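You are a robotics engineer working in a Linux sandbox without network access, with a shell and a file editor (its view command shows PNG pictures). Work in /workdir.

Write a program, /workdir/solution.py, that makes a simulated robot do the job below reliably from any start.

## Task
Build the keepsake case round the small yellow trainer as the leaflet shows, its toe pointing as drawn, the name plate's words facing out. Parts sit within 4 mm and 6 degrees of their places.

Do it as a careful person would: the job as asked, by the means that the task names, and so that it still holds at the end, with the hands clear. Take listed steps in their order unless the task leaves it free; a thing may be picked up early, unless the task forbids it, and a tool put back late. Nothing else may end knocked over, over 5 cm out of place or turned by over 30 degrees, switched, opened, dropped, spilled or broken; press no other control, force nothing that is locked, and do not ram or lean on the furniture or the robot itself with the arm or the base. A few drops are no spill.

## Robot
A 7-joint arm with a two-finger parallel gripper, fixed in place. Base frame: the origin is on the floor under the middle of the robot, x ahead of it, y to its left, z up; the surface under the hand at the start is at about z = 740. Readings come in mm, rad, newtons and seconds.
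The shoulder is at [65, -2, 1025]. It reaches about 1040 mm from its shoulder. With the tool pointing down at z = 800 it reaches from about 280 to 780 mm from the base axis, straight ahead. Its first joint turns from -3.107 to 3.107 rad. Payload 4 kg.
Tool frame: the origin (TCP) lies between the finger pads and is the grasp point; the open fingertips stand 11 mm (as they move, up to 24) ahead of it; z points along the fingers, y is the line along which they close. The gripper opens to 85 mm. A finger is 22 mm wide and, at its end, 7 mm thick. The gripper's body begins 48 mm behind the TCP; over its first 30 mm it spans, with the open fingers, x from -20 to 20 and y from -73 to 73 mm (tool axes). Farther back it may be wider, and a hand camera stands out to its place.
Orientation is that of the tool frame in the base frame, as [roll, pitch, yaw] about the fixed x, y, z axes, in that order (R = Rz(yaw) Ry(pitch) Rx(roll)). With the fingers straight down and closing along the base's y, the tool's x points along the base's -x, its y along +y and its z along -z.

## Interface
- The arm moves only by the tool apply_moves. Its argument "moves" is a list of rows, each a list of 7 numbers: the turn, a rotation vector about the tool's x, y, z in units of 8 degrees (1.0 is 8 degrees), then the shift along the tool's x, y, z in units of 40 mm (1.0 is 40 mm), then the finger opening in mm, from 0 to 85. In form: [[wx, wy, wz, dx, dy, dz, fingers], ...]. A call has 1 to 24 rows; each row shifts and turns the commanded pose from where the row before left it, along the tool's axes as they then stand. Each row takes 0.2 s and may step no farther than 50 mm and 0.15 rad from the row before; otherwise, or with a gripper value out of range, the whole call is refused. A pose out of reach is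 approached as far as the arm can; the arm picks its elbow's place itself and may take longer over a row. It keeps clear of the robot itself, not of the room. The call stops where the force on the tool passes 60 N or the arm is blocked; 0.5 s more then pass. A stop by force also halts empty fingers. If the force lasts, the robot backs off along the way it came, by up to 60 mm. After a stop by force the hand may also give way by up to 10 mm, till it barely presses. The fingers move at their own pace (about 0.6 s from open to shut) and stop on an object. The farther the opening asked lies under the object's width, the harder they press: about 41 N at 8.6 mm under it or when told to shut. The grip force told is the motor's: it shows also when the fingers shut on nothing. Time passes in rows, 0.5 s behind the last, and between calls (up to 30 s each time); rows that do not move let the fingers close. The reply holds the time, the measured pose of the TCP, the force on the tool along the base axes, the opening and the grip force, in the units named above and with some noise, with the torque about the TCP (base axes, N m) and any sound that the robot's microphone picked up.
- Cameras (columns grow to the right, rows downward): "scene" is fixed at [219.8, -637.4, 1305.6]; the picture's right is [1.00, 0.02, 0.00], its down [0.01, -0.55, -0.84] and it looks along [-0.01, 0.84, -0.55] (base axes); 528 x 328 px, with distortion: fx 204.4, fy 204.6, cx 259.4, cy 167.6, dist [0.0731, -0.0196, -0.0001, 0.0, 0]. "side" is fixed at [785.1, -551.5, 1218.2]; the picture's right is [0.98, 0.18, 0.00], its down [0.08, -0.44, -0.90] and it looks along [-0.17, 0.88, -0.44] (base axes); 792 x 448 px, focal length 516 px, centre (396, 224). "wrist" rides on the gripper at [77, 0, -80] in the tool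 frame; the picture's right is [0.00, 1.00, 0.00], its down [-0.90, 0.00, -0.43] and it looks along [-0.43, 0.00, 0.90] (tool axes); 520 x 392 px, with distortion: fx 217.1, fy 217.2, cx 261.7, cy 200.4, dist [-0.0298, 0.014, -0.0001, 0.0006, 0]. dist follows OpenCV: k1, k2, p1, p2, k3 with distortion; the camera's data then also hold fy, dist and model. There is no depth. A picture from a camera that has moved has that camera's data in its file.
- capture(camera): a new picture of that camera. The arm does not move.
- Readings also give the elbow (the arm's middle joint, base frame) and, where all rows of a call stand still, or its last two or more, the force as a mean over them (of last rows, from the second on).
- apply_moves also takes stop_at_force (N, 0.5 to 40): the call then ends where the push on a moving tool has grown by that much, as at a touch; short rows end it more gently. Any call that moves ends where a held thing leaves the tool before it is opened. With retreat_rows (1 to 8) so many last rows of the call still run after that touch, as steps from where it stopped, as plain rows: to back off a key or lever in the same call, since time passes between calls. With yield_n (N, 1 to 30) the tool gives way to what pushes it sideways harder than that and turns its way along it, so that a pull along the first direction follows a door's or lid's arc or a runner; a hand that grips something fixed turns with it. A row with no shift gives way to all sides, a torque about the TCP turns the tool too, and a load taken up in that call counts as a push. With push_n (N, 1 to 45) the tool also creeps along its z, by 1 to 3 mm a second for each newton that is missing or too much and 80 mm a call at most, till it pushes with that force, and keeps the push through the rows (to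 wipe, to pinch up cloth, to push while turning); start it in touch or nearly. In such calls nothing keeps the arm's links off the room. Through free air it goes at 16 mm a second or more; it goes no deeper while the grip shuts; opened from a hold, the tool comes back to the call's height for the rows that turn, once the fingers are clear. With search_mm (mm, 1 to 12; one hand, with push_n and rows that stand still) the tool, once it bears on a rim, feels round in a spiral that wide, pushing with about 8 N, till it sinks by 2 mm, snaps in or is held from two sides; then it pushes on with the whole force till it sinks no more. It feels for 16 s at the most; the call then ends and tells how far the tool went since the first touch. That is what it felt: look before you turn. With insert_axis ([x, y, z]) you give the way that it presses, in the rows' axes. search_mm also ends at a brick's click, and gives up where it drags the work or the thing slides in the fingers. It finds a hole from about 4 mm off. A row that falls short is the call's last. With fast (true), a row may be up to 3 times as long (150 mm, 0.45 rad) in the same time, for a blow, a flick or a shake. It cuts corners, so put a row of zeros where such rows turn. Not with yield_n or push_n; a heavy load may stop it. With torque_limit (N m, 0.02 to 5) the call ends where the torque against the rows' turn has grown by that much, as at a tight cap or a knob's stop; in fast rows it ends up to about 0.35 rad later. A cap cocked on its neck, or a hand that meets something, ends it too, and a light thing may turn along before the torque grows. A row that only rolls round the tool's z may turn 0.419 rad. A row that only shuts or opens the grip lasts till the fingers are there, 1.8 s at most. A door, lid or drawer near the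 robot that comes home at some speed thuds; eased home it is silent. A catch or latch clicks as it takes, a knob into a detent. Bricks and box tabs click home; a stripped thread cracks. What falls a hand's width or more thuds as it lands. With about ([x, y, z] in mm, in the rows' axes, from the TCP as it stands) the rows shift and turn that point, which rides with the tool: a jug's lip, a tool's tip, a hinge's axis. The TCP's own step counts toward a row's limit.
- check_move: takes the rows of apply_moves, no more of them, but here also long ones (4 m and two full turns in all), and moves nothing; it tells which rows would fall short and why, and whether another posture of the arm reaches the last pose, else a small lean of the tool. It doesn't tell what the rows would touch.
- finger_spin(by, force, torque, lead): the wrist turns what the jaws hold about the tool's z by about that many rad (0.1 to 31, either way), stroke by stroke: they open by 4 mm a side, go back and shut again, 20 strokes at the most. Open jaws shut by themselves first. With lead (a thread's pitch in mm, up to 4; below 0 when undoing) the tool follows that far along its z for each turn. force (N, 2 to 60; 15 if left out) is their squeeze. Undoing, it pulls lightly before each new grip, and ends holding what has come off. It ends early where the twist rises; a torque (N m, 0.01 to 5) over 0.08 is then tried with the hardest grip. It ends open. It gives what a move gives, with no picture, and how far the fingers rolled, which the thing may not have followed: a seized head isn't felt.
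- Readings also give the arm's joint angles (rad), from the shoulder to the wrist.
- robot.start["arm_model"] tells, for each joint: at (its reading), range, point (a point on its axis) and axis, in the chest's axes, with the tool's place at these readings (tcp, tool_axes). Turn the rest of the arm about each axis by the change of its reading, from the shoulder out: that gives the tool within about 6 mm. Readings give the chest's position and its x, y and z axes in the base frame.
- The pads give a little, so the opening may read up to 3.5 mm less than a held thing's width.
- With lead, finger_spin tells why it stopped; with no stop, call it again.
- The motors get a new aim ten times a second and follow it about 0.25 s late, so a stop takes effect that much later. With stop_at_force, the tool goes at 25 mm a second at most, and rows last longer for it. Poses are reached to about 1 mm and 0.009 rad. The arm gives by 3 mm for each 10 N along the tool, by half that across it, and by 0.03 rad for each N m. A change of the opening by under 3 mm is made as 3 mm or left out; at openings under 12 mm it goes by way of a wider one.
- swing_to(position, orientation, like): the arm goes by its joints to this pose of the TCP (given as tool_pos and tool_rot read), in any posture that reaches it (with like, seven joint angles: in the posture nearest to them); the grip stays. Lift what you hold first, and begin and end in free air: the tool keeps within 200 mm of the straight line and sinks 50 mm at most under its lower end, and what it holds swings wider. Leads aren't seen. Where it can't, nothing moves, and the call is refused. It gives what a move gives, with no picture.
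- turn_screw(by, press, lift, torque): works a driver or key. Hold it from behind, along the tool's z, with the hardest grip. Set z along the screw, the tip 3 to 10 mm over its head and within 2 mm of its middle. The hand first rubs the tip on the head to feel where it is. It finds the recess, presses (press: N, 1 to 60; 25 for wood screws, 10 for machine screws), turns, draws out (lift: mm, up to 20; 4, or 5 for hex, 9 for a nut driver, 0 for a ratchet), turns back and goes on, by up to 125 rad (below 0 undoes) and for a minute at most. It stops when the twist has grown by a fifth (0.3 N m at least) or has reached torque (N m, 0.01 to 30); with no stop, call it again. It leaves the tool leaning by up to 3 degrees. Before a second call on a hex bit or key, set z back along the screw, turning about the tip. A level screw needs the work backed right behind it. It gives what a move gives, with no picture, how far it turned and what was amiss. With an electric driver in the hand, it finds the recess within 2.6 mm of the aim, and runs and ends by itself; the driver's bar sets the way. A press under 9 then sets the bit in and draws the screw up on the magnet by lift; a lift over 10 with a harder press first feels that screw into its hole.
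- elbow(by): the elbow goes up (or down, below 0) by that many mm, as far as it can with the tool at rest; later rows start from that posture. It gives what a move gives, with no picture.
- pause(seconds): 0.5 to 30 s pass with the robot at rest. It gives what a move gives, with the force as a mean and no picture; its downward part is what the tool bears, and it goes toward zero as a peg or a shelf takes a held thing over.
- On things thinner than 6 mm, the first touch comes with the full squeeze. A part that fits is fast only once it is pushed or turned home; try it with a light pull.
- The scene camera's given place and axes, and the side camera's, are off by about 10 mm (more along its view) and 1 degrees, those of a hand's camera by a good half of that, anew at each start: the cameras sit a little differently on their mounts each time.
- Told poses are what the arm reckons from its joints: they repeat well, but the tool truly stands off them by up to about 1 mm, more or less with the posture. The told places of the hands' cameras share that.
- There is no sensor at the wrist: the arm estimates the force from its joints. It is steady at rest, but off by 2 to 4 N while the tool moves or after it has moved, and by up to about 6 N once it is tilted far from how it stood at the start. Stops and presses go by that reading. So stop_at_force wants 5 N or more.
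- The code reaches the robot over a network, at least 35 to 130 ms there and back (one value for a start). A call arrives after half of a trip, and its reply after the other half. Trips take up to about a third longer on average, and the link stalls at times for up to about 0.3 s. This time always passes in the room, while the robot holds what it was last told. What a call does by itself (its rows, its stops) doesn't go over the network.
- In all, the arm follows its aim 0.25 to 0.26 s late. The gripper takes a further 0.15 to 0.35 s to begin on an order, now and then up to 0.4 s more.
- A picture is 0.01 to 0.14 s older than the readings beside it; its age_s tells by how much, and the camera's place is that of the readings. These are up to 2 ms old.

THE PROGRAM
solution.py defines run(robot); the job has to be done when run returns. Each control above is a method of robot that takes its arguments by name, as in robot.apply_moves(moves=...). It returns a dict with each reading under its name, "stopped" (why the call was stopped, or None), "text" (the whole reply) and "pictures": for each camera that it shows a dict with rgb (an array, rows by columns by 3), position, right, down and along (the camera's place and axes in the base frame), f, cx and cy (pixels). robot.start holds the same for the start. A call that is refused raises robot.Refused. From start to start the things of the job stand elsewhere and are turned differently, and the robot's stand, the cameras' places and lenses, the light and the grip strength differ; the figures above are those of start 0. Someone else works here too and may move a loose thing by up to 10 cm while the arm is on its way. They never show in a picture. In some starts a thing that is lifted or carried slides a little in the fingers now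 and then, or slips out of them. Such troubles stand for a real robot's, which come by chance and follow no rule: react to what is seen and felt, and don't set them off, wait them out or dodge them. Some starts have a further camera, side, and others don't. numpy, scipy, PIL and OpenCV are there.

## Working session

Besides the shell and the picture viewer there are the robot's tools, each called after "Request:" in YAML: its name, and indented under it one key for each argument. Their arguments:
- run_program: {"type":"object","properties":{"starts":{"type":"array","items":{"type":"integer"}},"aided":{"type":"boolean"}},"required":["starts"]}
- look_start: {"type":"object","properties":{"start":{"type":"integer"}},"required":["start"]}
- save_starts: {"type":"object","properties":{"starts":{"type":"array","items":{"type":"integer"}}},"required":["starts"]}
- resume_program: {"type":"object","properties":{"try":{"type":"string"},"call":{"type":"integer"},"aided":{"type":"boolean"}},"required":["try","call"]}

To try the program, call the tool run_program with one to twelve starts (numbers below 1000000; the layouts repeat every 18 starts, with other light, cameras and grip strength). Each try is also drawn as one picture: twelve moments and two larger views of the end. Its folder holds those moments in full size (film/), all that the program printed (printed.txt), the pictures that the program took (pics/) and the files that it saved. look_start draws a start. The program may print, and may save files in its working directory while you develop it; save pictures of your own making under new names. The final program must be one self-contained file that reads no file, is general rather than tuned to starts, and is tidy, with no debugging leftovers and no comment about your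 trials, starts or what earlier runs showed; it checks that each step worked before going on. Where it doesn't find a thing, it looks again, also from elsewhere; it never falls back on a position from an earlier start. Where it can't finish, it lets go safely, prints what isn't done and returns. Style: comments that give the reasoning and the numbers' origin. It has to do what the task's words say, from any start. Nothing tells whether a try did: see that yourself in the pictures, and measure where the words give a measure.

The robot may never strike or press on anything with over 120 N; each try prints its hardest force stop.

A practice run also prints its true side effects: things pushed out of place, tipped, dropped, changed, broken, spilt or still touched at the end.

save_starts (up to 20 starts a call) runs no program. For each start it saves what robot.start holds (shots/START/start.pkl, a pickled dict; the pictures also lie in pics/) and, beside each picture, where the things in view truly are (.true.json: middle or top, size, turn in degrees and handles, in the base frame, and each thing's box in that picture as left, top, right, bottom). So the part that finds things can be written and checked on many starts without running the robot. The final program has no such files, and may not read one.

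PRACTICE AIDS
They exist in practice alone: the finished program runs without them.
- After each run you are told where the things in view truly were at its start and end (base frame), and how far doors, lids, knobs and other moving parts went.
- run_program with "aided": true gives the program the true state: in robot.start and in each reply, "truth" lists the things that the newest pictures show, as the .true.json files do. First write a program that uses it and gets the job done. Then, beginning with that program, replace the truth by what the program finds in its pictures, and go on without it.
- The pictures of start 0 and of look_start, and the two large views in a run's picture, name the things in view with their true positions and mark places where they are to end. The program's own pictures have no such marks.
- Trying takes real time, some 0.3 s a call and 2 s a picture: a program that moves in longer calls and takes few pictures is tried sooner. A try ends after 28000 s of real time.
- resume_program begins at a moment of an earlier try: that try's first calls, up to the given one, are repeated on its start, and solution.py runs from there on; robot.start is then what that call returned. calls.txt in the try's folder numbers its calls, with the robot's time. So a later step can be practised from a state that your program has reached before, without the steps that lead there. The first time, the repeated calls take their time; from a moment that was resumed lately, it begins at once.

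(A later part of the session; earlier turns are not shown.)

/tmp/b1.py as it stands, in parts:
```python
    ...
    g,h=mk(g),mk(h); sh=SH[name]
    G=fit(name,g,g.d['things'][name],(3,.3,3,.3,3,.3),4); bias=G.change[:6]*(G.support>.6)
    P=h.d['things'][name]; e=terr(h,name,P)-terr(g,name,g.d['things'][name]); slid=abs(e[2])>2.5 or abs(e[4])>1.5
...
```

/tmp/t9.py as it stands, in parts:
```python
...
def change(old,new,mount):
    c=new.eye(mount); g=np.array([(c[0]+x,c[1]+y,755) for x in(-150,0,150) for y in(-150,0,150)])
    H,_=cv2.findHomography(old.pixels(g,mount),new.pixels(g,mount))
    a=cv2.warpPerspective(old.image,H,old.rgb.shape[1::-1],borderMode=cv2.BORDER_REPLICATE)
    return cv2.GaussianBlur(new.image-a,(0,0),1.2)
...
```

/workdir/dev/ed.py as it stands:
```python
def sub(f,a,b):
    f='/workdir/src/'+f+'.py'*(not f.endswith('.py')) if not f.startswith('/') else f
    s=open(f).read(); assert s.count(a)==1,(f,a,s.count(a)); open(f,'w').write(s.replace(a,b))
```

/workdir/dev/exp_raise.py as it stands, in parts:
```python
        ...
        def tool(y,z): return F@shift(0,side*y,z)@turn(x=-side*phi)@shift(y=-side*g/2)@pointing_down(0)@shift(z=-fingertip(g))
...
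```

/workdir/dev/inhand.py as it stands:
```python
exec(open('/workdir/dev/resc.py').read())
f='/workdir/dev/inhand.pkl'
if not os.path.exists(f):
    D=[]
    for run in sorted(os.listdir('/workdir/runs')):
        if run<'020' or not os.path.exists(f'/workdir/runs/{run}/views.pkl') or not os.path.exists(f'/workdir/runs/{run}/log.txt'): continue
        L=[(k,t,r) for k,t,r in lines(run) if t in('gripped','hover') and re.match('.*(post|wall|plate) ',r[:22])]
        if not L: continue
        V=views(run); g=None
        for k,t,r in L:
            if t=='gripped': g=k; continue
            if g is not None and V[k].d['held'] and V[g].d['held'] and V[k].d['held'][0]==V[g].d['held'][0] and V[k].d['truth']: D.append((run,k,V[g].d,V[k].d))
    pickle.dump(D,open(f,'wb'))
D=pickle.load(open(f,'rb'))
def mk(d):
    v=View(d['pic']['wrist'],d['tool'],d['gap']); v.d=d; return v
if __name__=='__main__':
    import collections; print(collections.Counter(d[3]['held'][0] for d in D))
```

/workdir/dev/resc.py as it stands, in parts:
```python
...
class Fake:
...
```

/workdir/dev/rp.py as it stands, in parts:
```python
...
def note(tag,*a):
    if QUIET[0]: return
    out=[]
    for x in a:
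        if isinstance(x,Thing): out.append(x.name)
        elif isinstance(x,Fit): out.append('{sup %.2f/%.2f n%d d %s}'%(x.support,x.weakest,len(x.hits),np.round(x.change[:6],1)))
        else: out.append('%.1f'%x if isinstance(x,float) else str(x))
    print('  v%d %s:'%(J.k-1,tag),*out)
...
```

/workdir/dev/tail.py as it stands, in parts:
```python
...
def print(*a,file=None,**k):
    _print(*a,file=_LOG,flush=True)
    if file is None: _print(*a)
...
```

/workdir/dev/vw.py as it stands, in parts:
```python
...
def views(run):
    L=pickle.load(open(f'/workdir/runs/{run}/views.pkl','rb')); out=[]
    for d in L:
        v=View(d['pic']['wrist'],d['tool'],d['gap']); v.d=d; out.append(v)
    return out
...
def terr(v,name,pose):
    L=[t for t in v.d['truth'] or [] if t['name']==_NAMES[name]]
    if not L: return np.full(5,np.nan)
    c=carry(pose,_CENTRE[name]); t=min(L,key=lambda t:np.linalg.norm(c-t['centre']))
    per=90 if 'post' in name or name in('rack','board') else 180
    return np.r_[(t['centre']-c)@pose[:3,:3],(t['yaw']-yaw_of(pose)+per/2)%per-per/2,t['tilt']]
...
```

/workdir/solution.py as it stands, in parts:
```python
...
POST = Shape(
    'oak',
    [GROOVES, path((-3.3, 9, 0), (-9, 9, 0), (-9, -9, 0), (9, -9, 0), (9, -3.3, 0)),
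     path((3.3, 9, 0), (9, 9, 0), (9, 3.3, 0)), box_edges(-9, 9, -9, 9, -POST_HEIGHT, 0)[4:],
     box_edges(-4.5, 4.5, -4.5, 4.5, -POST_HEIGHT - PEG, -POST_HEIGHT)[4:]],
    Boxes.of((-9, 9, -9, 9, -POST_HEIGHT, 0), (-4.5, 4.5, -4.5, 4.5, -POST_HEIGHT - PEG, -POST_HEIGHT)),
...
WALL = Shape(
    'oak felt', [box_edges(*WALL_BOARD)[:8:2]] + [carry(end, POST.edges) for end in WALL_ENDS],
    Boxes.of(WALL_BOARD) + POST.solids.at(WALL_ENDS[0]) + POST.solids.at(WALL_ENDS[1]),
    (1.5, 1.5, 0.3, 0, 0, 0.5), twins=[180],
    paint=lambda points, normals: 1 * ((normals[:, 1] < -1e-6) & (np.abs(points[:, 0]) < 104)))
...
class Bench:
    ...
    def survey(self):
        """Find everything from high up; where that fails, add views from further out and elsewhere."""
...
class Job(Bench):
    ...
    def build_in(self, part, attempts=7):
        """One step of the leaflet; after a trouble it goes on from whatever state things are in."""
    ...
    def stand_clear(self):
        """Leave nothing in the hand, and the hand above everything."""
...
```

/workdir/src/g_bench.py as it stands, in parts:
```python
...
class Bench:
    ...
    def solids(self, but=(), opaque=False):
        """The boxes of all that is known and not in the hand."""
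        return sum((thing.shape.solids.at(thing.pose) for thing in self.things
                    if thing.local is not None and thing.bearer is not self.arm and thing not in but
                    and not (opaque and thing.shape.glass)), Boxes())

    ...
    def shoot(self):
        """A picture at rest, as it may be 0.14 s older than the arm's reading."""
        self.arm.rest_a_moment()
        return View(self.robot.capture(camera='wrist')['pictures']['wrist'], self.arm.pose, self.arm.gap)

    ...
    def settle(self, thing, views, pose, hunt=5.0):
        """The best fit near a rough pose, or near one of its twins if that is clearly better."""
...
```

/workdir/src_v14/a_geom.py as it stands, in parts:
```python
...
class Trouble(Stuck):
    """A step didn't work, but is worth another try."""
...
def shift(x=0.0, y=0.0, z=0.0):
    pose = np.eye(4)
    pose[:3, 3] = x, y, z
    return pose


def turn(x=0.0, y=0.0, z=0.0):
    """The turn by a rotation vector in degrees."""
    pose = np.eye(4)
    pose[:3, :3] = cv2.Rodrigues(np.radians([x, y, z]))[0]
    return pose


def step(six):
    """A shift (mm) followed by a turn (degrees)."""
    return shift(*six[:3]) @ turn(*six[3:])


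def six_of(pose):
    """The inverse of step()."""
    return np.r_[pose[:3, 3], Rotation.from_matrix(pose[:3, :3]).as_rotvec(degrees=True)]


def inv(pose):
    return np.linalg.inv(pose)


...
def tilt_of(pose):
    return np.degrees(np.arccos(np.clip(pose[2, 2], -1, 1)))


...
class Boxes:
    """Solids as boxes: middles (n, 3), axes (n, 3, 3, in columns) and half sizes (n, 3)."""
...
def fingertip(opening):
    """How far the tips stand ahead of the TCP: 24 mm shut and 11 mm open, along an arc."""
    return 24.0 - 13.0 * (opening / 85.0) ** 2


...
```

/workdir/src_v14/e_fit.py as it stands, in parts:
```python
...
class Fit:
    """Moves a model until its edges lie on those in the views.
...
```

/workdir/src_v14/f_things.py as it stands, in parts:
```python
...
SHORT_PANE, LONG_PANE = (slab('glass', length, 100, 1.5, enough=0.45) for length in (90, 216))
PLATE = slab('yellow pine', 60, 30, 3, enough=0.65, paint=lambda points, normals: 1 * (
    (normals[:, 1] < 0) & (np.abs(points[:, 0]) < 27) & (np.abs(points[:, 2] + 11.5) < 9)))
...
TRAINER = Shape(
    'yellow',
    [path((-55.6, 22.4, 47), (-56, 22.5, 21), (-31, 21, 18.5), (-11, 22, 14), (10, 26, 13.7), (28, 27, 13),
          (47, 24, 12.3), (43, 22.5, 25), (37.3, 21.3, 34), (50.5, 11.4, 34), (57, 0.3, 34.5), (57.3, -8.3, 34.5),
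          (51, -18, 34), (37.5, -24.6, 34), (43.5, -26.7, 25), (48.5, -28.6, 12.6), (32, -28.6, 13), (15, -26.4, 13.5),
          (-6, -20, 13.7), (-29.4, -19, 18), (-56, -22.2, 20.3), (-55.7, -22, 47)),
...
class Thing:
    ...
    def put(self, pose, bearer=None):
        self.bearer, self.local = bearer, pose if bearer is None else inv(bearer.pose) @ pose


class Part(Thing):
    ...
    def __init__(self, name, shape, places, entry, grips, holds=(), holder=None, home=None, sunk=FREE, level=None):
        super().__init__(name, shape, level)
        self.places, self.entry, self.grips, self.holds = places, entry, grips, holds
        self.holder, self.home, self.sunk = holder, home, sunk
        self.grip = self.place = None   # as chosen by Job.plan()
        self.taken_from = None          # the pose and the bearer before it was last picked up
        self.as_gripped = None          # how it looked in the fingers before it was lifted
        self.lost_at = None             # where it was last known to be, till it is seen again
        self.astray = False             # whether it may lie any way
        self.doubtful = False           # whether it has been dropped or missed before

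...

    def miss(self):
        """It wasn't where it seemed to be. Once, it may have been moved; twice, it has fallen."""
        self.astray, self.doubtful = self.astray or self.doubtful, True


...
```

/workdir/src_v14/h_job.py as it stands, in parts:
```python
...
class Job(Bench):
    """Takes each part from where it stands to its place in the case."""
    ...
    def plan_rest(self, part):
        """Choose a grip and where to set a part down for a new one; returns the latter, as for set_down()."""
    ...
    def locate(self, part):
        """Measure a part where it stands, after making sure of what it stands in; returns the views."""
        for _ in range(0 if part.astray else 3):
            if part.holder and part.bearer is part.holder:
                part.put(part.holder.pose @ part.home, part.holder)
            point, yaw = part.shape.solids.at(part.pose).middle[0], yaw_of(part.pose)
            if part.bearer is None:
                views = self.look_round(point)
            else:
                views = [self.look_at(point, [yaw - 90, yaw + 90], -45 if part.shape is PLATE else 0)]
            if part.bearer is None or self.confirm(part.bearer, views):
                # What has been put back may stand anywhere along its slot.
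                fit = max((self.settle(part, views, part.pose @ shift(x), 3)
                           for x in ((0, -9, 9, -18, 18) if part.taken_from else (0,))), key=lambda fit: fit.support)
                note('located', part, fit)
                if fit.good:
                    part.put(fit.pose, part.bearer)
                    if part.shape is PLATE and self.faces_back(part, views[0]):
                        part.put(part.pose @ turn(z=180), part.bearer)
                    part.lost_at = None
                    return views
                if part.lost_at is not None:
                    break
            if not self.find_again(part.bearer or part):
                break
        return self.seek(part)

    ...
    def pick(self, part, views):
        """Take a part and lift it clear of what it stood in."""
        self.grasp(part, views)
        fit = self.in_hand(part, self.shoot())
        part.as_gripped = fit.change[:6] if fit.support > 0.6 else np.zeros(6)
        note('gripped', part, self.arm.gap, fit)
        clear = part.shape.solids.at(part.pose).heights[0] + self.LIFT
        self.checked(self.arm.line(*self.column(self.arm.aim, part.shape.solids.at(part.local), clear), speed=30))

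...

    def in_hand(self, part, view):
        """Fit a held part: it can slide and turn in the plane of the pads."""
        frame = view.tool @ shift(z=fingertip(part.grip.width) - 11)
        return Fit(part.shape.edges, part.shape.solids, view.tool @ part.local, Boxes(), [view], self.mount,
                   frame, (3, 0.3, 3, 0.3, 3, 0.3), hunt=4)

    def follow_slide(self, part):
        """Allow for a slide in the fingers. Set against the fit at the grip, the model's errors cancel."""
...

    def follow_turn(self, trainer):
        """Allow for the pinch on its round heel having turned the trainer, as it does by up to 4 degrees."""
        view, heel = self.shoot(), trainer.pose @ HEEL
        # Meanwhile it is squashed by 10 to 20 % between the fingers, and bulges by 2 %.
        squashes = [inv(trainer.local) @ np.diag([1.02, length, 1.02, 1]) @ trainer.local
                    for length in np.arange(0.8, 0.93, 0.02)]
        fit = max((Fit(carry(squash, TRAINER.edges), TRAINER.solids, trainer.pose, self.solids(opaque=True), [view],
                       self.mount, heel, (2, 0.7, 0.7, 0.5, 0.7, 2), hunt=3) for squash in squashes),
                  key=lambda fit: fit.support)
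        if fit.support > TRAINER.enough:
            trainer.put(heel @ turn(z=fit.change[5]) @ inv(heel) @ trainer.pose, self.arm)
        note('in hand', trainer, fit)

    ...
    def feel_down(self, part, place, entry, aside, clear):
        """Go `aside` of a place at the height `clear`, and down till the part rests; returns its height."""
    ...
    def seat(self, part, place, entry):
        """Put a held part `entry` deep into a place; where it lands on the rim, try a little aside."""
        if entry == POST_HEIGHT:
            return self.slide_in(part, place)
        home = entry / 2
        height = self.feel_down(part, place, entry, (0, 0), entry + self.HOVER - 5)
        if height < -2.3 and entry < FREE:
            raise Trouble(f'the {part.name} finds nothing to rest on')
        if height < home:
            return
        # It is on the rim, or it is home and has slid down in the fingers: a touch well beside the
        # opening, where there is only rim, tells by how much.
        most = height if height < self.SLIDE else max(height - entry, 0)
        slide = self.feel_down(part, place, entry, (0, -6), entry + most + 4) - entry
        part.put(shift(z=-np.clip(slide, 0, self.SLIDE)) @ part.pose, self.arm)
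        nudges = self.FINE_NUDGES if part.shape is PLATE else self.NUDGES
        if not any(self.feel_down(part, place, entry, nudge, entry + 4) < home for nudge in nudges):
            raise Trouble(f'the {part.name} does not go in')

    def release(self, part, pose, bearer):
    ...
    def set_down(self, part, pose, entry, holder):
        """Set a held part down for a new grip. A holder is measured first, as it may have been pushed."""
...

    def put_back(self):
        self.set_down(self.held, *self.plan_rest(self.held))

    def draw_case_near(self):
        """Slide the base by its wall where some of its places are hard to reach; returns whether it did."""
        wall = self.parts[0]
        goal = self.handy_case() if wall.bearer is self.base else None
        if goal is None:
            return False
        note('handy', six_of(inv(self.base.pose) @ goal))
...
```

```bash
cd /workdir; sed -i 's/bias=G.change\[:6\]\*(G.support>.6)/bias=G.change[:6]*(G.support>.6)*float(sys.argv[3])/' /tmp/b1.py; python3 /tmp/b1.py post 0.7 0; python3 /tmp/b1.py wall 0.7 0 | tail -30;  python3 /tmp/b1.py wall 0.7 1 | tail -3; python3 /tmp/b1.py plate 0.7 0|tail; python3 /tmp/b1.py plate 0.7 1 | tail -3
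```

```text
022_start53 16 left post SLID [ 0.1 -1.1 -3.1  0.4  1. ] sup 0.87 0.98 bias [-0.  0.  0.] foot x -0.5 z -0.4 turn 0.1
022_start58 19 left post      [-0.1  0.6 -0.7  0.   0. ] sup 0.90 0.79 bias [-0.  0.  0.] foot x 5.6 z 0.9 turn 4.1
022_start58 24 right post      [ 1.8 -0.2 -0.6  0.2  0. ] sup 0.90 0.80 bias [-0.  0.  0.] foot x 3.0 z 1.0 turn 2.2
023_start61 24 right post      [-0.2 -0.5 -0.7 -0.   0. ] sup 0.91 0.77 bias [ 0. -0.  0.] foot x 6.0 z -0.2 turn 3.4
025_start10 19 left post      [-0.8 -0.6  0.1  0.5  0. ] sup 0.91 0.83 bias [-0. -0.  0.] foot x 2.9 z -0.6 turn 1.3
031_start91 16 left post      [-0.5  0.7 -0.7  0.7  0. ] sup 0.92 0.83 bias [-0.  0.  0.] foot x 5.9 z -0.0 turn 3.2
034_start100 24 right post SLID [-0.3  0.6 -3.4  0.   0. ] sup 0.90 0.86 bias [-0. -0.  0.] foot x 0.3 z -0.9 turn 0.4
034_start102 30 right post SLID [-1.9  0.6 -2.8 -1.1  0. ] sup 0.90 0.96 bias [ 0. -0. -0.] foot x 0.6 z -0.2 turn 0.6
034_start109 29 right post      [-0.1  0.3 -0.3  1.   0. ] sup 0.97 0.94 bias [-0.  0.  0.] foot x -3.7 z -0.2 turn -1.6
039_start10 24 right post      [ 0.4  0.1 -1.5  0.9  0. ] sup 0.94 0.94 bias [ 0. -0.  0.] foot x 2.0 z -0.5 turn 2.9
039_start12 21 right post      [ 0.1 -1.1  0.4 -0.   0. ] sup 0.92 0.96 bias [-0.  0.  0.] foot x 1.9 z -0.0 turn 1.3
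039_start13 21 right post      [-0.4  1.3 -0.4  0.1  0. ] sup 0.85 0.91 bias [ 0. -0. -0.] foot x -2.7 z -0.8 turn -1.3
043_start10 19 left post SLID [ -0.7  -0.5 -15.2   0.5   2. ] sup 0.96 0.89 bias [ 0. -0. -0.] foot x 1.4 z -0.0 turn -0.2
043_start10 20 left post SLID [ 6.4 -0.4  1.6  1.  11. ] sup 0.96 0.74 bias [ 0. -0. -0.] foot x -2.7 z -0.4 turn -4.1
111 [[0.36 0.27 0.36]
 [0.65 0.57 0.6 ]
 [0.9  0.79 0.9 ]]
022_start49 11 back wall SLID [-0.7  0.2 -4.3 -0.1  0. ] sup 0.76 0.75 bias [ 0. -0. -0.] foot x 0.3 z 0.0 turn -0.2
022_start53 11 back wall SLID [ 0.   0.  -5.6 -0.1  0. ] sup 0.93 0.97 bias [-0.  0.  0.] foot x 0.2 z -0.4 turn 0.3
023_start50 11 back wall SLID [  0.8  -0.  -10.9   0.3   0. ] sup 0.79 0.81 bias [-0.  0.  0.] foot x -0.2 z -0.2 turn 0.0
023_start54 11 back wall SLID [ 0.6  0.6 -6.7  0.5  0. ] sup 0.79 0.89 bias [ 0. -0. -0.] foot x -0.1 z -0.1 turn -0.1
025_start13 11 back wall SLID [ 0.7 -0.6 -6.4  0.2  0. ] sup 0.80 0.81 bias [-0.  0. -0.] foot x 0.3 z -0.1 turn 0.5
027_start3 20 back wall SLID [ 0.2 -0.5  0.5  0.8 -5. ] sup 0.80 0.76 bias [-0. -0.  0.] foot x 2.1 z -0.1 turn 1.6
031_start91 11 back wall SLID [-0.7  0.6 -6.9 -0.5  0. ] sup 0.71 0.66 bias [-0.  0.  0.] foot x 0.0 z 0.2 turn 0.2
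034_start100 11 back wall SLID [ -0.4   0.7 -14.2   0.1   0. ] sup 0.88 0.73 bias [-0.  0. -0.] foot x 0.5 z -0.4 turn 0.1
034_start105 11 back wall SLID [-0.8 -0.4 -3.   0.1  0. ] sup 0.94 0.89 bias [ 0. -0.  0.] foot x -0.1 z -0.0 turn -1.4
034_start106 11 back wall SLID [-0.1  1.1 -5.1  0.5  0. ] sup 0.82 0.86 bias [-0. -0. -0.] foot x -0.3 z -0.3 turn 0.1
035_start105 11 back wall      [0.3 0.2 0.7 0.2 0. ] sup 0.92 0.94 bias [0. 0. 0.] foot x 2.3 z 0.4 turn 0.3
039_start13 11 back wall      [-0.3 -0.9 -0.  -0.   0. ] sup 0.82 0.80 bias [-0. -0.  0.] foot x 2.1 z 0.4 turn 1.9
50 [[0.27 0.37 0.11]
 [0.49 0.55 0.22]
 [0.92 0.66 0.33]]
50 [[0.14 0.79 0.1 ]
 [0.31 1.45 0.32]
 [0.77 1.79 0.52]]
022_start59 47 name plate SLID [ 1.5 -1.5 -3.7 -0.6  0. ] sup 0.39 0.92 bias [-0.  0. -0.] foot x 0.3 z -1.5 turn -1.0
023_start55 53 name plate      [-0.2 -0.2  0.5  0.2  0. ] sup 0.90 0.94 bias [-0. -0. -0.] foot x -2.3 z -0.6 turn -1.2
023_start61 50 name plate      [-1.4 -1.1  0.5  0.3  1. ] sup 0.91 0.81 bias [ 0. -0. -0.] foot x 7.5 z -2.5 turn 13.2
023_start63 54 name plate      [0.6 0.7 0.1 0.5 0. ] sup 0.90 0.83 bias [ 0. -0.  0.] foot x -1.8 z -0.3 turn -1.5
034_start102 61 name plate      [-0.8  0.2  0.1 -0.4  0. ] sup 0.95 0.94 bias [ 0. -0.  0.] foot x -1.6 z -0.6 turn -0.5
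034_start105 57 name plate      [ 0.1  0.6  0.4 -0.1  0. ] sup 0.96 0.94 bias [ 0. -0.  0.] foot x -1.3 z -0.3 turn -0.8
034_start106 70 name plate      [ 0.1  0.6 -0.   0.4  0. ] sup 0.94 0.80 bias [ 0. -0.  0.] foot x -1.3 z 0.2 turn -0.7
29 [[0.73 0.57 0.9 ]
 [1.2  1.02 1.47]
 [1.65 1.12 1.65]]
29 [[2.53 1.94 2.97]
 [3.97 3.19 3.93]
 [4.99 3.6  5.48]]
```

```bash
cd /workdir; sed -i "s/(post|wall|plate) /(post|wall|plate|lid) /" dev/inhand.py; rm dev/inhand.pkl; python3 dev/inhand.py; cat > /tmp/b2.py <<'EOF'
__name__='x'
exec(open('/workdir/dev/inhand.py').read())
for run,k,g,h in D:
    name=h['held'][0]
    if name!='lid': continue
    g,h=mk(g),mk(h); sh=SH[name]; w=14 if g.d['gap']<30 else 60
    def fit(v):
        frame=v.tool@shift(z=fingertip(w)-11)
        return Fit(sh.edges,sh.solids,v.d['things'][name],Boxes(),[v],v.d['mount'],frame,(3,.3,3,.3,3,.3),hunt=4)
    G,F=fit(g),fit(h); P=h.d['things'][name]
    out=[]
    for b in (0,1):
        s=(F.change[:6]-b*G.change[:6]*(G.support>.6))*(1,0,1,0,1,0); R=F.frame@step(s)@inv(F.frame)@P
        out.append(str(terr(h,name,R)[:3].round(1))+' t%.1f'%tilt_of(R))
    print(run,w,'%.2f %.2f'%(G.support,F.support),terr(h,name,P).round(1),*out)
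EOF
python3 /tmp/b2.py
```

```text
Counter({'back wall': 60, 'left post': 59, 'right post': 57, 'name plate': 30, 'lid': 30})
022_start49 60 0.97 0.97 [ 0.1  0.4 -0.   0.1  0. ] [ 0.1  0.7 -0.3] t0.3 [0.1 0.6 0.1] t0.4
022_start51 14 0.95 0.95 [-1.1  0.2  0.  -0.   0. ] [-1.2  0.2 -0. ] t0.0 [-1.1  0.2 -0. ] t0.0
022_start52 14 0.97 0.94 [-1.2 -0.3  1.3  0.5  1. ] [-0.9 -0.3  0.4] t0.2 [-1.5 -0.3  1.5] t0.2
022_start53 14 0.89 0.97 [ 0.6 -0.  -5.5  0.5  0. ] [ 1.1 -0.  -0.1] t0.2 [ 0.7 -0.   0.2] t0.3
022_start53 14 0.89 0.94 [ 0.6 -0.  -4.2 -0.5  0. ] [ 1.3 -0.   0.2] t0.1 [ 0.8 -0.   0.6] t0.2
022_start56 60 0.96 0.94 [ 0.1  0.2 -0.2 -0.2  0. ] [ 0.1  0.2 -0.2] t0.1 [ 0.1  0.1 -0.1] t0.1
022_start57 14 0.91 0.94 [ 0.1 -0.5  0.2 -0.5  0. ] [-0.2 -0.5  0.1] t0.3 [-0.4 -0.5  0.3] t0.2
022_start59 60 0.95 0.97 [ 0.6 -0.9 -0.2 -0.3  0. ] [ 0.6 -0.6 -0.1] t0.1 [ 0.6 -0.8 -0.2] t0.1
023_start50 14 0.97 0.92 [-0.3  0.6 -4.  -0.1  1. ] [0.2 0.6 0.6] t1.1 [-0.4  0.6 -0.2] t0.4
023_start54 14 0.94 0.94 [-1.8  0.   0.3  0.   0. ] [ 0.2  0.  -0.2] t0.2 [-1.8  0.   0.6] t0.1
023_start55 14 0.96 0.89 [ 0.9  0.8 -2.3 -0.2  1. ] [0.9 0.8 0.5] t0.6 [ 0.9  0.8 -0.2] t0.1
023_start61 14 0.96 0.94 [ 0.9 -0.3  0.7 -0.4  1. ] [ 1.8 -0.3  1.2] t0.7 [ 1.7 -0.3  1.2] t0.8
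023_start63 14 0.98 1.00 [-0.5  0.1 -0.3 -0.1  0. ] [ 0.   0.1 -0.1] t0.3 [ 0.6  0.1 -0.5] t0.3
023_start64 14 1.00 0.94 [-0.6  0.6 -0.1  0.1  1. ] [ 0.8  0.6 -0.3] t0.5 [ 0.3  0.6 -0.3] t0.9
023_start65 14 0.89 0.87 [-1.2  0.2 -0.2  0.3  0. ] [-0.9  0.2 -0.7] t0.0 [ 0.7  0.2 -0.6] t0.4
023_start66 14 0.91 0.87 [ 0.2  0.7 -0.9 -0.1  0. ] [ 1.1  0.7 -1. ] t0.6 [-0.2  0.7 -0.5] t0.2
023_start67 60 0.97 0.95 [ 0.1 -0.7 -0.6 -0.   0. ] [ 0.1 -0.1 -0.8] t0.1 [ 0.1 -0.6 -0.7] t0.4
031_start91 14 0.94 0.97 [-1.1 -0.2  0.4  0.1  1. ] [-1.  -0.2 -0.6] t0.3 [-1.1 -0.2  0.2] t0.1
034_start100 14 0.96 0.91 [-0.7 -0.3  0.8  0.2  1. ] [-0.5 -0.3  0.5] t0.6 [-0.3 -0.3  0.1] t0.8
034_start101 14 1.00 1.00 [-0.7  0.2 -0.3  0.1  0. ] [-0.3  0.2 -0.2] t0.2 [-0.2  0.2 -0.2] t0.3
034_start102 14 0.92 0.94 [ 0.1  0.  -4.8 -0.3  0. ] [-0.4  0.   0.2] t0.4 [ 0.9  0.  -1.3] t0.9
034_start103 60 0.88 0.97 [-0.5 -0.4  0.3 -0.   0. ] [-0.5 -0.3  0.4] t0.2 [-0.5 -0.3  0.4] t0.4
034_start104 14 0.93 0.93 [-0.9 -0.3  0.6  0.1  1. ] [-0.8 -0.3  0.4] t0.6 [-0.8 -0.3  0.7] t0.1
034_start106 14 0.99 0.97 [-1.  -0.  -8.9 -0.4  0. ] [-1.  -0.   0.5] t0.2 [-1.2 -0.   1.1] t0.9
034_start107 14 0.98 0.89 [ 0.1  0.2  0.2 -0.4  0. ] [-0.5  0.2  0.4] t0.0 [-0.2  0.2  0.7] t0.1
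034_start108 14 0.85 0.99 [-0.6 -0.5 -0.3  0.3  1. ] [ 0.5 -0.5 -0.5] t0.5 [ 1.  -0.5  0.3] t1.5
034_start109 14 0.98 0.98 [-1.1  0.6 -0.   0.   0. ] [-0.5  0.6  0.3] t0.3 [-1.3  0.6  0.6] t0.4
034_start110 60 1.00 1.00 [-0.3 -0.2 -0.3  0.4  0. ] [-0.3 -0.5 -0.2] t0.4 [-0.3 -0.3 -0.3] t0.2
035_start105 14 0.98 0.93 [-1.1  0.4 -7.2 -0.   0. ] [-1.1  0.4  0.2] t0.2 [-1.1  0.4 -0.1] t0.2
035_start111 14 0.94 0.97 [-0.3 -0.7  0.3 -0.1  0. ] [-0.4 -0.7  0.2] t0.2 [-0.9 -0.7  0.4] t0.3
```

```bash
cd /workdir; python3 - <<'EOF'
exec(open('dev/ed.py').read())
s=open('src/h_job.py').read()
a=s.index('    def in_hand(self'); b=s.index('    def follow_turn(')
s=s[:a]+'''    def follow_slide(self, part, felt=False):
        """Allow for a held part having slid and turned in the plane of the pads; its height may have been `felt`."""
        view, shape = self.shoot(), part.shape
        pads = view.tool @ shift(z=fingertip(part.grip.width) - 11)
        pads = pads @ turn(y=np.degrees(np.arctan2(pads[2, 0], pads[2, 2])))   # with z as upright as it can be
        fit = Fit(shape.edges, shape.solids, part.pose, Boxes(), [view], self.mount, pads,
                  (3, 0.3, 0.7 if felt else 3, 0.3, 3, 0.3), hunt=4)
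        pose = pads @ step(fit.change[:6] * (1, 0, 1, 0, 1, 0)) @ inv(pads) @ part.pose
        note('in hand', part, six_of(inv(part.pose @ shape.foot) @ pose @ shape.foot), fit)
        # The picture places the part's foot to about a millimetre and a degree.
        if fit.support > 0.6 and np.abs(six_of(inv(part.pose @ shape.foot) @ pose @ shape.foot)).max() > 1.3:
            note('SLID', part)
            part.put(pose, self.arm)

'''+s[b:]
open('src/h_job.py','w').write(s)
sub('h_job','''        fit = self.in_hand(part, self.shoot())
        part.as_gripped = fit.change[:6] if fit.support > 0.6 else np.zeros(6)
        note('gripped', part, self.arm.gap, fit)
''','''        note('gripped', part, self.arm.gap)
''')
sub('f_things','''        self.as_gripped = None          # how it looked in the fingers before it was lifted
''','')
sub('h_job','''        nudges = self.FINE_NUDGES if part.shape is PLATE else self.NUDGES
        if not any(self.feel_down(part, place, entry, nudge, entry + 4) < home for nudge in nudges):
            raise Trouble(f'the {part.name} does not go in')
''','''        for nudge in self.FINE_NUDGES if part.shape is PLATE else self.NUDGES:
            # What has slid may have turned too, and with less of it between the pads it does so at a touch.
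            if slide > 2.5 and not part.shape.glass and part.shape is not TRAINER:
                self.follow_slide(part, felt=True)
            if self.feel_down(part, place, entry, nudge, entry + 4) < home:
                return
        raise Trouble(f'the {part.name} does not go in')
''')
sub('h_job','''    def put_back(self):
        self.set_down(self.held, *self.plan_rest(self.held))
''','''    def put_back(self):
        """Return the held part to where it was taken; once that has failed, any rest will do."""
        part = self.held
        try:
            self.set_down(part, *self.plan_rest(part))
        except Trouble:
            part.astray = True
            raise
''')
sub('h_job','''                fit = max((self.settle(part, views, part.pose @ shift(x), 3)
                           for x in ((0, -9, 9, -18, 18) if part.taken_from else (0,))), key=lambda fit: fit.support)
''','''                fit = max((self.settle(part, views, pose, 3) for pose in part.along_its_slot(9)),
                          key=lambda fit: fit.support)
''')
sub('h_job','''                # What has been put back may stand anywhere along its slot.
''','')
sub('f_things','''    def miss(self):''','''    def along_its_slot(self, pitch):
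        """Where it may stand: a sheet that has been put back can be well off the middle of its holder."""
        slack = 45 * (self.taken_from is not None and self.bearer is self.holder and self.shape.solids.half[0, 1] == 1.5)
        return [self.pose @ shift(x) for x in range(-slack, slack + 1, pitch)]

    def miss(self):''')
EOF
grep -n "as_gripped\|in_hand" src/*.py; grep -n "guesses" src/g_bench.py
```

```text
317:        guesses = [part.pose] + [self.base.pose @ place for place in part.places]
331:            poses, _ = likely_poses(shape, clues, ground, point, radius, guesses)
337:            poses, cover = likely_poses(shape, clues, ground, middle, 60, [*poses[:3], *guesses])
```

```bash
cd /workdir; python3 - <<'EOF'
exec(open('dev/ed.py').read())
s=open('src/f_things.py').read()
a=s.index('    def along_its_slot'); b=s.index('    def miss(')
s=s[:a]+'''    def homes(self, pitch):
        """Where it may stand in its holder: a sheet that has been put back can be far along its slot."""
        slack = 45 * (self.shape in (SHORT_PANE, LONG_PANE, PLATE) and self.taken_from is not None)
        return [self.holder.pose @ self.home @ shift(x) for x in range(-slack, slack + 1, pitch) if self.holder]

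'''+s[b:]
open('src/f_things.py','w').write(s)
sub('h_job','''            if part.holder and part.bearer is part.holder:
                part.put(''','''            at_home = part.holder and part.bearer is part.holder
            if at_home:
                part.put(''')
sub('h_job','''for pose in part.along_its_slot(9)),''','''for pose in (part.homes(9) if at_home else [part.pose])),''')
sub('g_bench','''guesses = [part.pose] + [self.base.pose @ place for place in part.places]''','''guesses = [part.pose, *part.homes(15), *self.base.pose @ part.places]''')
EOF
grep -n 'short\|pane' runs/043_start6/log.txt | sed -n '1,60p' | cut -c1-200
```

```text
61: 263.3 v23 twins: left pane [0.78]
62: 263.3 v23 located: left pane {sup 0.78/0.78 n110 d [ 0.  -0.  -0.1 -0.   0.  -0. ] ±[0.2 0.2 0.3 0.1 0.  0.1] TRUE-EST[-0.5 -0.8 0.2 yaw -0.2 tilt 2]}
63: 263.3 v23 plan: left pane 1.0 20 2 [  0.     0.   -12.02 180.     0.     0.  ]
64: 274.1 v24 before the grip: left pane {sup 0.81/0.81 n265 d [-0.4  0.  -0.1  0.1  0.   0.2] ±[0.2 0.1 0.2 0.1 0.  0.1] TRUE-EST[-0.1 -0.8 0.2 yaw -0.3 tilt 2]} {sup 0.85/0.79 n155 d [-0.5  0.1  0. 
65: 280.3 v25 gripped: left pane 2.9 {sup 0.48/0.48 n108 d [-2.2 -0.6 -5.6  0.1  3.6 -0.2] ±[1.5 0.1 1.6 0.1 1.2 0.1] TRUE-EST[0.2 -0.5 -5.5 yaw -0.3 tilt 0]} believed TRUE-EST[-0.1 0.1 0.2 yaw -0.1 t
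66:PERTURB left pane -5.1 0 0.0
67: 282.3 v25 plan: left pane 1.0 1 2 [  0.     0.   -12.02 180.     0.     0.  ]
68: 290.4 v26 hover: left pane believed TRUE-EST[5.3 0.2 0.8 yaw 0.1 tilt 0]
71: 298.0 v26 entering: left pane 7 True 101.9 1.6
73: 303.2 v26 entering: left pane 7 True 101.8 -0.4
74: 308.6 v26 entering: left pane 7 False 95.2 0.4
76: 314.2 v26 felt: left pane [-2.7  0. ] 7.3 [-0.9 -2.2  0.2]
77:   TRUTH NEW short pane [489.0, 175.0, 810.0] -35.0 0 was [493.0, 173.0, 949.0] -35.0
79:IN left pane
81: 331.0 v28 twins: right pane [0.66]
82: 331.0 v28 located: right pane {sup 0.66/0.66 n110 d [ 0.1 -0.1 -0.1 -0.   0.   0. ] ±[0.2 0.2 0.3 0.1 0.  0.1] TRUE-EST[-0.1 -0.3 0.1 yaw -0.6 tilt 2]}
83: 331.0 v28 plan: right pane 2.1 17 2 [ -2.25   0.   -12.21 179.32   0.    15.69]
84: 341.0 v29 before the grip: right pane {sup 0.63/0.63 n224 d [-0.3 -0.3 -0.3 -0.1  0.  -0. ] ±[0.2 0.1 0.2 0.1 0.  0.1] TRUE-EST[0.2 -0.1 0.4 yaw -0.6 tilt 2]} {sup 0.77/0.69 n114 d [-0.1 -0.5  0.1
85: 347.4 v30 gripped: right pane 2.9 {sup 0.76/0.72 n82 d [-0.3 -0.1  0.7  0.3  0.1  0.5] ±[0.6 0.1 1.8 0.1 0.3 0.1] TRUE-EST[0.3 0.0 1.1 yaw 0.7 tilt 0]} believed TRUE-EST[0.1 0.3 0.4 yaw 0.3 tilt 0
86:PERTURB right pane -5.5 0 0.0
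87: 349.5 v30 plan: right pane 2.0 1 2 [ -2.25   0.   -12.21 179.32   0.    15.69]
89: 354.6 v30 slipped: right pane [ 511.76  444.33 1002.3    -0.2     1.37   23.68] [466.35 471.46 848.63   0.     0.    45.56]
90:Trouble with the right pane: the right pane slipped out of the fingers.
91:   TRUTH NEW short pane [541.0, 510.0, 750.0] -50.0 100 was [489.0, 175.0, 810.0] -35.0
93: 362.9 v31 twins: right pane [0.32]
94: 362.9 v31 twins: right pane [0.4]
95: 362.9 v31 twins: right pane [0.41]
96: 362.9 v31 twins: right pane [0.43]
97: 362.9 v31 twins: right pane [0.35]
98: 362.9 v31 located: right pane {sup 0.43/0.43 n108 d [ 0.1  0.1 -0.   0.1  0.  -0. ] ±[0.3 0.4 0.3 0.2 0.  0.2] TRUE-EST[98.2 -26.4 -47.6 yaw 84.6 tilt 100]}
104: 433.8 v39 sought: right pane {sup 0.77/0.77 n1266 d [ 0.  -0.  -0.   0.4  0.   0.2] ±[0.1 0.1 0.1 0.2 0.1 0.3] TRUE-EST[-0.1 1.4 -0.3 yaw -0.1 tilt 100]} 1.94 [ 0.01 -0.99  0.14]
105: 433.8 v39 plan: right pane 18.4 18 26 [-34.     0.    -8.02 180.    -0.    -0.  ]
106: 433.8 v39 rest: right pane [465.62 471.49 849.     0.     0.    45.51] [0. 0. 1.] 8 tilt 47.2 11.1
108: 475.4 v40 gripped: right pane 2.9 {sup 0.88/0.88 n81 d [ 2.6  0.3 -0.3  0.1  3.1 -0. ] ±[0.1 0.1 1.5 0.1 0.3 0.1] TRUE-EST[-3.1 0.2 -5.9 yaw -2.3 tilt 133]} believed TRUE-EST[1.3 -0.0 -4.0 yaw -0
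111: 504.8 v41 felt: right pane [0 0] 30.5 [1.6 0.5 1.5]
113: 510.6 v41 felt: right pane [ 0 -6] 48.6 [-0.8 -2.5  1.7]
114: 518.0 v41 felt: right pane [0 0] -0.3 [-1.  -3.4  5.7]
115:   TRUTH NEW short pane [446.0, 448.0, 799.0] -134.0 176 was [447.0, 398.0, 932.0] -44.0
117: 529.5 v42 twins: right pane [0.32]
118: 529.5 v42 twins: right pane [0.3]
119: 529.5 v42 twins: right pane [0.34]
120: 529.5 v42 twins: right pane [0.39]
121: 529.5 v42 twins: right pane [0.32]
122: 529.5 v42 located: right pane {sup 0.39/0.39 n109 d [-0.   0.1  0.   0.1  0.   0. ] ±[0.3 0.3 0.3 0.2 0.  0.2] TRUE-EST[-13.3 0.5 0.0 yaw 0.5 tilt 176]}
126: 550.0 v45 twins: right pane [0.32]
127: 550.0 v45 twins: right pane [0.34]
128: 550.0 v45 twins: right pane [0.31]
129: 550.0 v45 twins: right pane [0.35]
130: 550.0 v45 twins: right pane [0.39]
131: 550.0 v45 located: right pane {sup 0.39/0.39 n111 d [-0.1 -0.2  0.  -0.1  0.   0.1] ±[0.3 0.3 0.3 0.2 0.  0.2] TRUE-EST[-47.8 1.1 -0.0 yaw 0.3 tilt 176]}
135: 570.4 v48 twins: right pane [0.32]
136: 570.4 v48 twins: right pane [0.35]
137: 570.4 v48 twins: right pane [0.32]
138: 570.4 v48 twins: right pane [0.35]
139: 570.4 v48 twins: right pane [0.31]
140: 570.4 v48 located: right pane {sup 0.35/0.35 n109 d [-0.2  0.   0.   0.   0.  -0. ] ±[0.4 0.3 0.3 0.2 0.  0.2] TRUE-EST[-16.0 0.6 0.0 yaw 0.5 tilt 176]}
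148: 653.2 v57 sought: right pane {sup 0.36/0.36 n869 d [ 0.3 -1.3  0.1  0.6  0.4 -1.2] ±[0.2 0.2 0.1 0.3 0.2 0.2] TRUE-EST[285.1 -52.0 -28.5 yaw -33.8 tilt 0]} -0.00 [ 0.06 -1.    0.04]
154: 755.5 v65 sought: right pane {sup 0.28/0.21 n1395 d [-0.3 -0.5  0.5  1.  -0.3 -0.1] ±[0.1 0.1 0.1 0.2 0.1 0.2] TRUE-EST[34.5 67.4 142.6 yaw 10.0 tilt 0]} -0.01 [ 0.01  1.   -0.02]
155:STUCK right pane the right pane is not to be found
```

```bash
cd /workdir; cat > /tmp/c1.py <<'EOF'
exec(open('/workdir/dev/resc.py').read())
V=views('043_start6')
for k in (31,42,45,48):
    v=V[k]; T=v.d['things']; j=Job(Fake(6)); j.mount=v.d['mount']
    for t in j.things: t.put(T[t.name])
    p=j.parts[5]; p.put(p.holder.pose@p.home,p.holder); p.taken_from=1
    F=[j.settle(p,[v],q,3) for q in p.homes(9)]
    print(k,np.round([f.support for f in F],2),terr(v,p.name,max(F,key=lambda f:f.support).pose))
EOF
python3 /tmp/c1.py
```

```text
31 [0.3  0.35 0.4  0.43 0.4  0.31 0.41 0.38 0.37 0.2  0.13] [ 98.25 -26.5  -47.62  84.63 100.  ]
42 [0.29 0.7  0.72 0.37 0.3  0.33 0.35 0.29 0.25 0.19 0.15] [ -0.55   0.3    0.03   0.54 176.  ]
45 [0.25 0.68 0.69 0.34 0.35 0.31 0.31 0.36 0.3  0.2  0.15] [ -0.67   0.33   0.18   0.49 176.  ]
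48 [0.29 0.74 0.74 0.34 0.35 0.33 0.34 0.31 0.29 0.17 0.13] [ -0.94   0.18   0.07   0.57 176.  ]
```

```bash
cd /workdir; cat dev/exp_pane.py; cat dev/mk.sh
```

```text
_hover=Job.hover; _once=set(); _r=None
def _hover2(self,part):
    if part.shape.glass and part.name not in _once:
        _once.add(part.name); dx=_r.choice([-1,1])*_r.uniform(3,6.5); dz=_r.choice([0,_r.uniform(8,24)]); dy=0
        if _r.random()<.2: dx,dy=0,_r.choice([-1,1])*2.6
        print('PERTURB',part.name,round(dx,1),round(dy,1),round(dz,1)); part.put(part.pose@shift(dx,dy,dz),self.arm)
    _hover(self,part)
Job.hover=_hover2
def _run(robot):
    global _r
    job=Job(robot); job.survey(); _r=np.random.default_rng(int(abs(robot.start['tool_pos'][0]*1000)))
    for part in job.parts[:3]+job.parts[4:7]:
        try: job.build_in(part); print('IN',part.name)
        except Stuck as t: print('STUCK',part.name,t); break
    job.stand_clear()
#!/bin/bash
cd /workdir; cat src/[a-z]_*.py dev/tail.py > solution.py; python3 -m py_compile solution.py && wc -l solution.py
```

```bash
cd /workdir; cat > dev/exp_slide.py <<'EOF'

_pick=Job.pick; _once=set(); _r=None
def _pick2(self,part,views):
    g=part.grip
    if part.name not in _once and not part.shape.glass:
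        _once.add(part.name); big={POST:16,WALL:18,PLATE:5}[part.shape]
        dz=_r.uniform(big/2,big); dx=_r.uniform(-1.5,1.5); a=_r.choice([-1,1])*_r.uniform(1.5,3)
        print('PERTURB',part.name,round(dx,1),round(dz,1),round(a,1))
        h=copy.copy(g); P=shift(z=dz)@g.pose@shift(dx,0,12)@turn(y=a)@shift(z=-12)@inv(g.pose); h.taking=P@g.taking
        part.grip=h; _pick(self,part,views); part.grip=g
    else: _pick(self,part,views)
Job.pick=_pick2
def _run(robot):
    global _r
    job=Job(robot); job.survey(); _r=np.random.default_rng(int(abs(robot.start['tool_pos'][0]*1000)))
    for part in job.parts[:3]+job.parts[7:8]:
        try: job.build_in(part); print('IN',part.name)
        except Stuck as t: print('STUCK',part.name,t); break
    job.stand_clear()
EOF
cat src/[a-z]_*.py dev/tail.py dev/exp_slide.py > solution.py; python3 -m py_compile solution.py
```

```text
(no output)
```

Request:
run_program:
  starts: [2,4,10,1]
  aided: true

```text
start 2: the program ran to its end; ended at 895 s after 480 calls; force stops 0; side effects: none; picture: runs/044_start2/film.png
truly, at the start (base frame, mm): oak case base middle [589.0, 336.0, 750.0], turned 56.0 degrees; case back wall middle [369.0, 552.0, 809.0], turned 41.0 degrees; grooved post middle [669.0, 122.0, 809.0], turned -46.0 degrees; grooved post middle [710.0, 78.0, 809.0], turned -46.0 degrees; small yellow trainer middle [784.0, 189.0, 785.0], turned 44.0 degrees; short pane middle [405.0, 402.0, 799.0], turned 41.0 degrees; short pane middle [512.0, 493.0, 799.0], turned 41.0 degrees; long pane middle [413.0, 501.0, 799.0], turned 41.0 degrees; name plate middle [651.0, 64.0, 764.0], turned -46.0 degrees; oak case lid middle [915.0, 26.0, 767.0], turned 82.0 degrees; pane rack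 middle [414.0, 499.0, 753.0], turned -49.0 degrees
truly, at the end (base frame, mm): oak case base middle [555.0, 314.0, 750.0], turned 64.0 degrees; case back wall middle [500.0, 340.0, 804.0], turned 64.0 degrees; grooved post middle [541.0, 195.0, 804.0], turned 64.0 degrees; grooved post middle [640.0, 398.0, 804.0], turned 154.0 degrees; small yellow trainer middle [784.0, 189.0, 785.0], turned 44.0 degrees; short pane middle [405.0, 402.0, 799.0], turned 41.0 degrees; short pane middle [512.0, 493.0, 799.0], turned 41.0 degrees; long pane middle [413.0, 501.0, 799.0], turned 41.0 degrees; name plate middle [612.0, 285.0, 767.0], turned 64.0 degrees; oak case lid middle [915.0, 26.0, 767.0], turned 82.0 degrees; pane rack middle [414.0, 499.0, 753.0], turned -49.0 degrees; leaflet middle [766.0, 529.0, 873.0], turned -45.0 degrees; case lid board middle [795.0, 97.0, 752.0], turned -46.0 degrees
PERTURB back wall -1.3 12.0 -2.6
SLID back wall
IN back wall
PERTURB left post 0.5 10.2 1.6
SLID left post
IN left post
PERTURB right post 1.1 14.3 1.8
SLID right post
IN right post
PERTURB name plate -1.2 4.3 1.5
SLID name plate
Trouble with the name plate: the name plate is not seen in its place.
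Trouble with the name plate: the name plate is not seen in its place.
Trouble with the name plate: the name plate is not seen in its place.
Trouble with the name plate: the name plate is not seen in its place.
Trouble with the name plate: the name plate is not seen in its place.
Trouble with the name plate: the name plate is not seen in its place.
Trouble with the name plate: the name plate is not seen in its place.
STUCK name plate the name plate could not be put in
cpu 43

start 4: the program ran to its end; ended at 564 s after 316 calls; force stops 0; side effects: none; picture: runs/044_start4/film.png
truly, at the start (base frame, mm): oak case base middle [568.0, 385.0, 750.0], turned 44.0 degrees; case back wall middle [358.0, 606.0, 809.0], turned 42.0 degrees; grooved post middle [643.0, 194.0, 809.0], turned -38.0 degrees; grooved post middle [690.0, 158.0, 809.0], turned -38.0 degrees; small yellow trainer middle [747.0, 278.0, 785.0], turned 52.0 degrees; short pane middle [399.0, 457.0, 799.0], turned 42.0 degrees; short pane middle [503.0, 551.0, 799.0], turned 42.0 degrees; long pane middle [404.0, 556.0, 799.0], turned 42.0 degrees; name plate middle [634.0, 134.0, 764.0], turned -38.0 degrees; oak case lid middle [822.0, 73.0, 765.0], turned -138.0 degrees
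truly, at the end (base frame, mm): oak case base middle [549.0, 352.0, 750.0], turned 63.0 degrees; case back wall middle [495.0, 379.0, 804.0], turned 64.0 degrees; grooved post middle [534.0, 233.0, 804.0], turned 63.0 degrees; grooved post middle [635.0, 436.0, 804.0], turned 154.0 degrees; small yellow trainer middle [747.0, 278.0, 785.0], turned 52.0 degrees; short pane middle [399.0, 457.0, 799.0], turned 42.0 degrees; short pane middle [503.0, 551.0, 799.0], turned 42.0 degrees; long pane middle [404.0, 556.0, 799.0], turned 42.0 degrees; name plate middle [608.0, 323.0, 767.0], turned 63.0 degrees; oak case lid middle [822.0, 73.0, 765.0], turned -138.0 degrees; pane rack middle [405.0, 555.0, 753.0], turned -48.0 degrees; case lid board middle [772.0, 190.0, 752.0], turned -38.0 degrees; leaflet middle [758.0, 636.0, 873.0], turned -43.0 degrees
PERTURB back wall 0.9 13.3 -2.2
SLID back wall
Trouble with the back wall: the back wall does not go in.
IN back wall
PERTURB left post 1.4 13.1 -2.3
SLID left post
SLID left post
IN left post
PERTURB right post -1.1 8.9 1.6
SLID right post
IN right post
PERTURB name plate 1.5 2.9 -2.2
SLID name plate
IN name plate
cpu 39

start 10: the program ran to its end; ended at 380 s after 200 calls; force stops 0; side effects: none; picture: runs/044_start10/film.png
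truly, at the start (base frame, mm): oak case base middle [515.0, 301.0, 750.0], turned -152.0 degrees; case back wall middle [267.0, 556.0, 809.0], turned 46.0 degrees; grooved post middle [592.0, 132.0, 809.0], turned -42.0 degrees; grooved post middle [636.0, 92.0, 809.0], turned -42.0 degrees; small yellow trainer middle [702.0, 208.0, 785.0], turned 48.0 degrees; short pane middle [319.0, 410.0, 799.0], turned 46.0 degrees; short pane middle [416.0, 511.0, 799.0], turned 46.0 degrees; long pane middle [317.0, 509.0, 799.0], turned 46.0 degrees; name plate middle [578.0, 73.0, 764.0], turned -42.0 degrees; oak case lid middle [865.0, 72.0, 767.0], turned -14.0 degrees; pane rack middle [318.0, 508.0, 753.0], turned -44.0 degrees
truly, at the end (base frame, mm): oak case base middle [515.0, 301.0, 750.0], turned -152.0 degrees; case back wall middle [543.0, 247.0, 804.0], turned -152.0 degrees; grooved post middle [596.0, 388.0, 804.0], turned -152.0 degrees; grooved post middle [396.0, 283.0, 804.0], turned -62.0 degrees; small yellow trainer middle [702.0, 208.0, 785.0], turned 48.0 degrees; short pane middle [319.0, 410.0, 799.0], turned 46.0 degrees; short pane middle [416.0, 511.0, 799.0], turned 46.0 degrees; long pane middle [317.0, 509.0, 799.0], turned 46.0 degrees; name plate middle [485.0, 359.0, 767.0], turned -152.0 degrees; oak case lid middle [865.0, 72.0, 767.0], turned -14.0 degrees; case lid board middle [720.0, 117.0, 752.0], turned -42.0 degrees; leaflet middle [742.0, 497.0, 873.0], turned -48.0 degrees; pane rack middle [318.0, 508.0, 753.0], turned -44.0 degrees
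PERTURB back wall 1.5 10.6 2.9
IN back wall
PERTURB left post 0.7 14.9 -2.6
IN left post
PERTURB right post 0.0 16.0 -1.9
SLID right post
SLID right post
SLID right post
IN right post
PERTURB name plate -0.0 3.6 2.9
SLID name plate
IN name plate
cpu 35

start 1: the program ran to its end; ended at 336 s after 173 calls; force stops 0; side effects: none; picture: runs/044_start1/film.png
truly, at the start (base frame, mm): oak case base middle [448.0, 219.0, 750.0], turned 22.0 degrees; case back wall middle [228.0, 447.0, 809.0], turned 49.0 degrees; grooved post middle [543.0, -5.0, 809.0], turned -37.0 degrees; grooved post middle [591.0, -41.0, 809.0], turned -37.0 degrees; small yellow trainer middle [646.0, 81.0, 785.0], turned 53.0 degrees; short pane middle [286.0, 303.0, 799.0], turned 49.0 degrees; short pane middle [378.0, 408.0, 799.0], turned 49.0 degrees; long pane middle [279.0, 402.0, 799.0], turned 49.0 degrees; name plate middle [535.0, -65.0, 764.0], turned -37.0 degrees; oak case lid middle [805.0, -52.0, 767.0], turned 11.0 degrees; pane rack middle [281.0, 400.0, 753.0], turned -41.0 degrees; leaflet middle [665.0, 410.0, 873.0], turned -47.0 degrees; case lid board middle [672.0, -8.0, 752.0], turned -37.0 degrees
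truly, at the end (base frame, mm): oak case base middle [448.0, 219.0, 750.0], turned 22.0 degrees; case back wall middle [425.0, 275.0, 804.0], turned 22.0 degrees; grooved post middle [358.0, 140.0, 804.0], turned 22.0 degrees; grooved post middle [568.0, 225.0, 804.0], turned 112.0 degrees; small yellow trainer middle [646.0, 81.0, 785.0], turned 53.0 degrees; short pane middle [286.0, 303.0, 799.0], turned 49.0 degrees; short pane middle [378.0, 408.0, 799.0], turned 49.0 degrees; long pane middle [279.0, 402.0, 799.0], turned 49.0 degrees; name plate middle [473.0, 159.0, 767.0], turned 22.0 degrees; oak case lid middle [805.0, -52.0, 767.0], turned 11.0 degrees; leaflet middle [665.0, 410.0, 873.0], turned -47.0 degrees; pane rack middle [281.0, 401.0, 753.0], turned -41.0 degrees; case lid board middle [672.0, -8.0, 752.0], turned -37.0 degrees
PERTURB back wall 0.5 16.6 -1.8
IN back wall
PERTURB left post 0.1 14.6 3.0
SLID left post
IN left post
PERTURB right post 0.0 14.0 -2.8
SLID right post
IN right post
PERTURB name plate -1.1 4.3 3.0
SLID name plate
IN name plate
cpu 34
```

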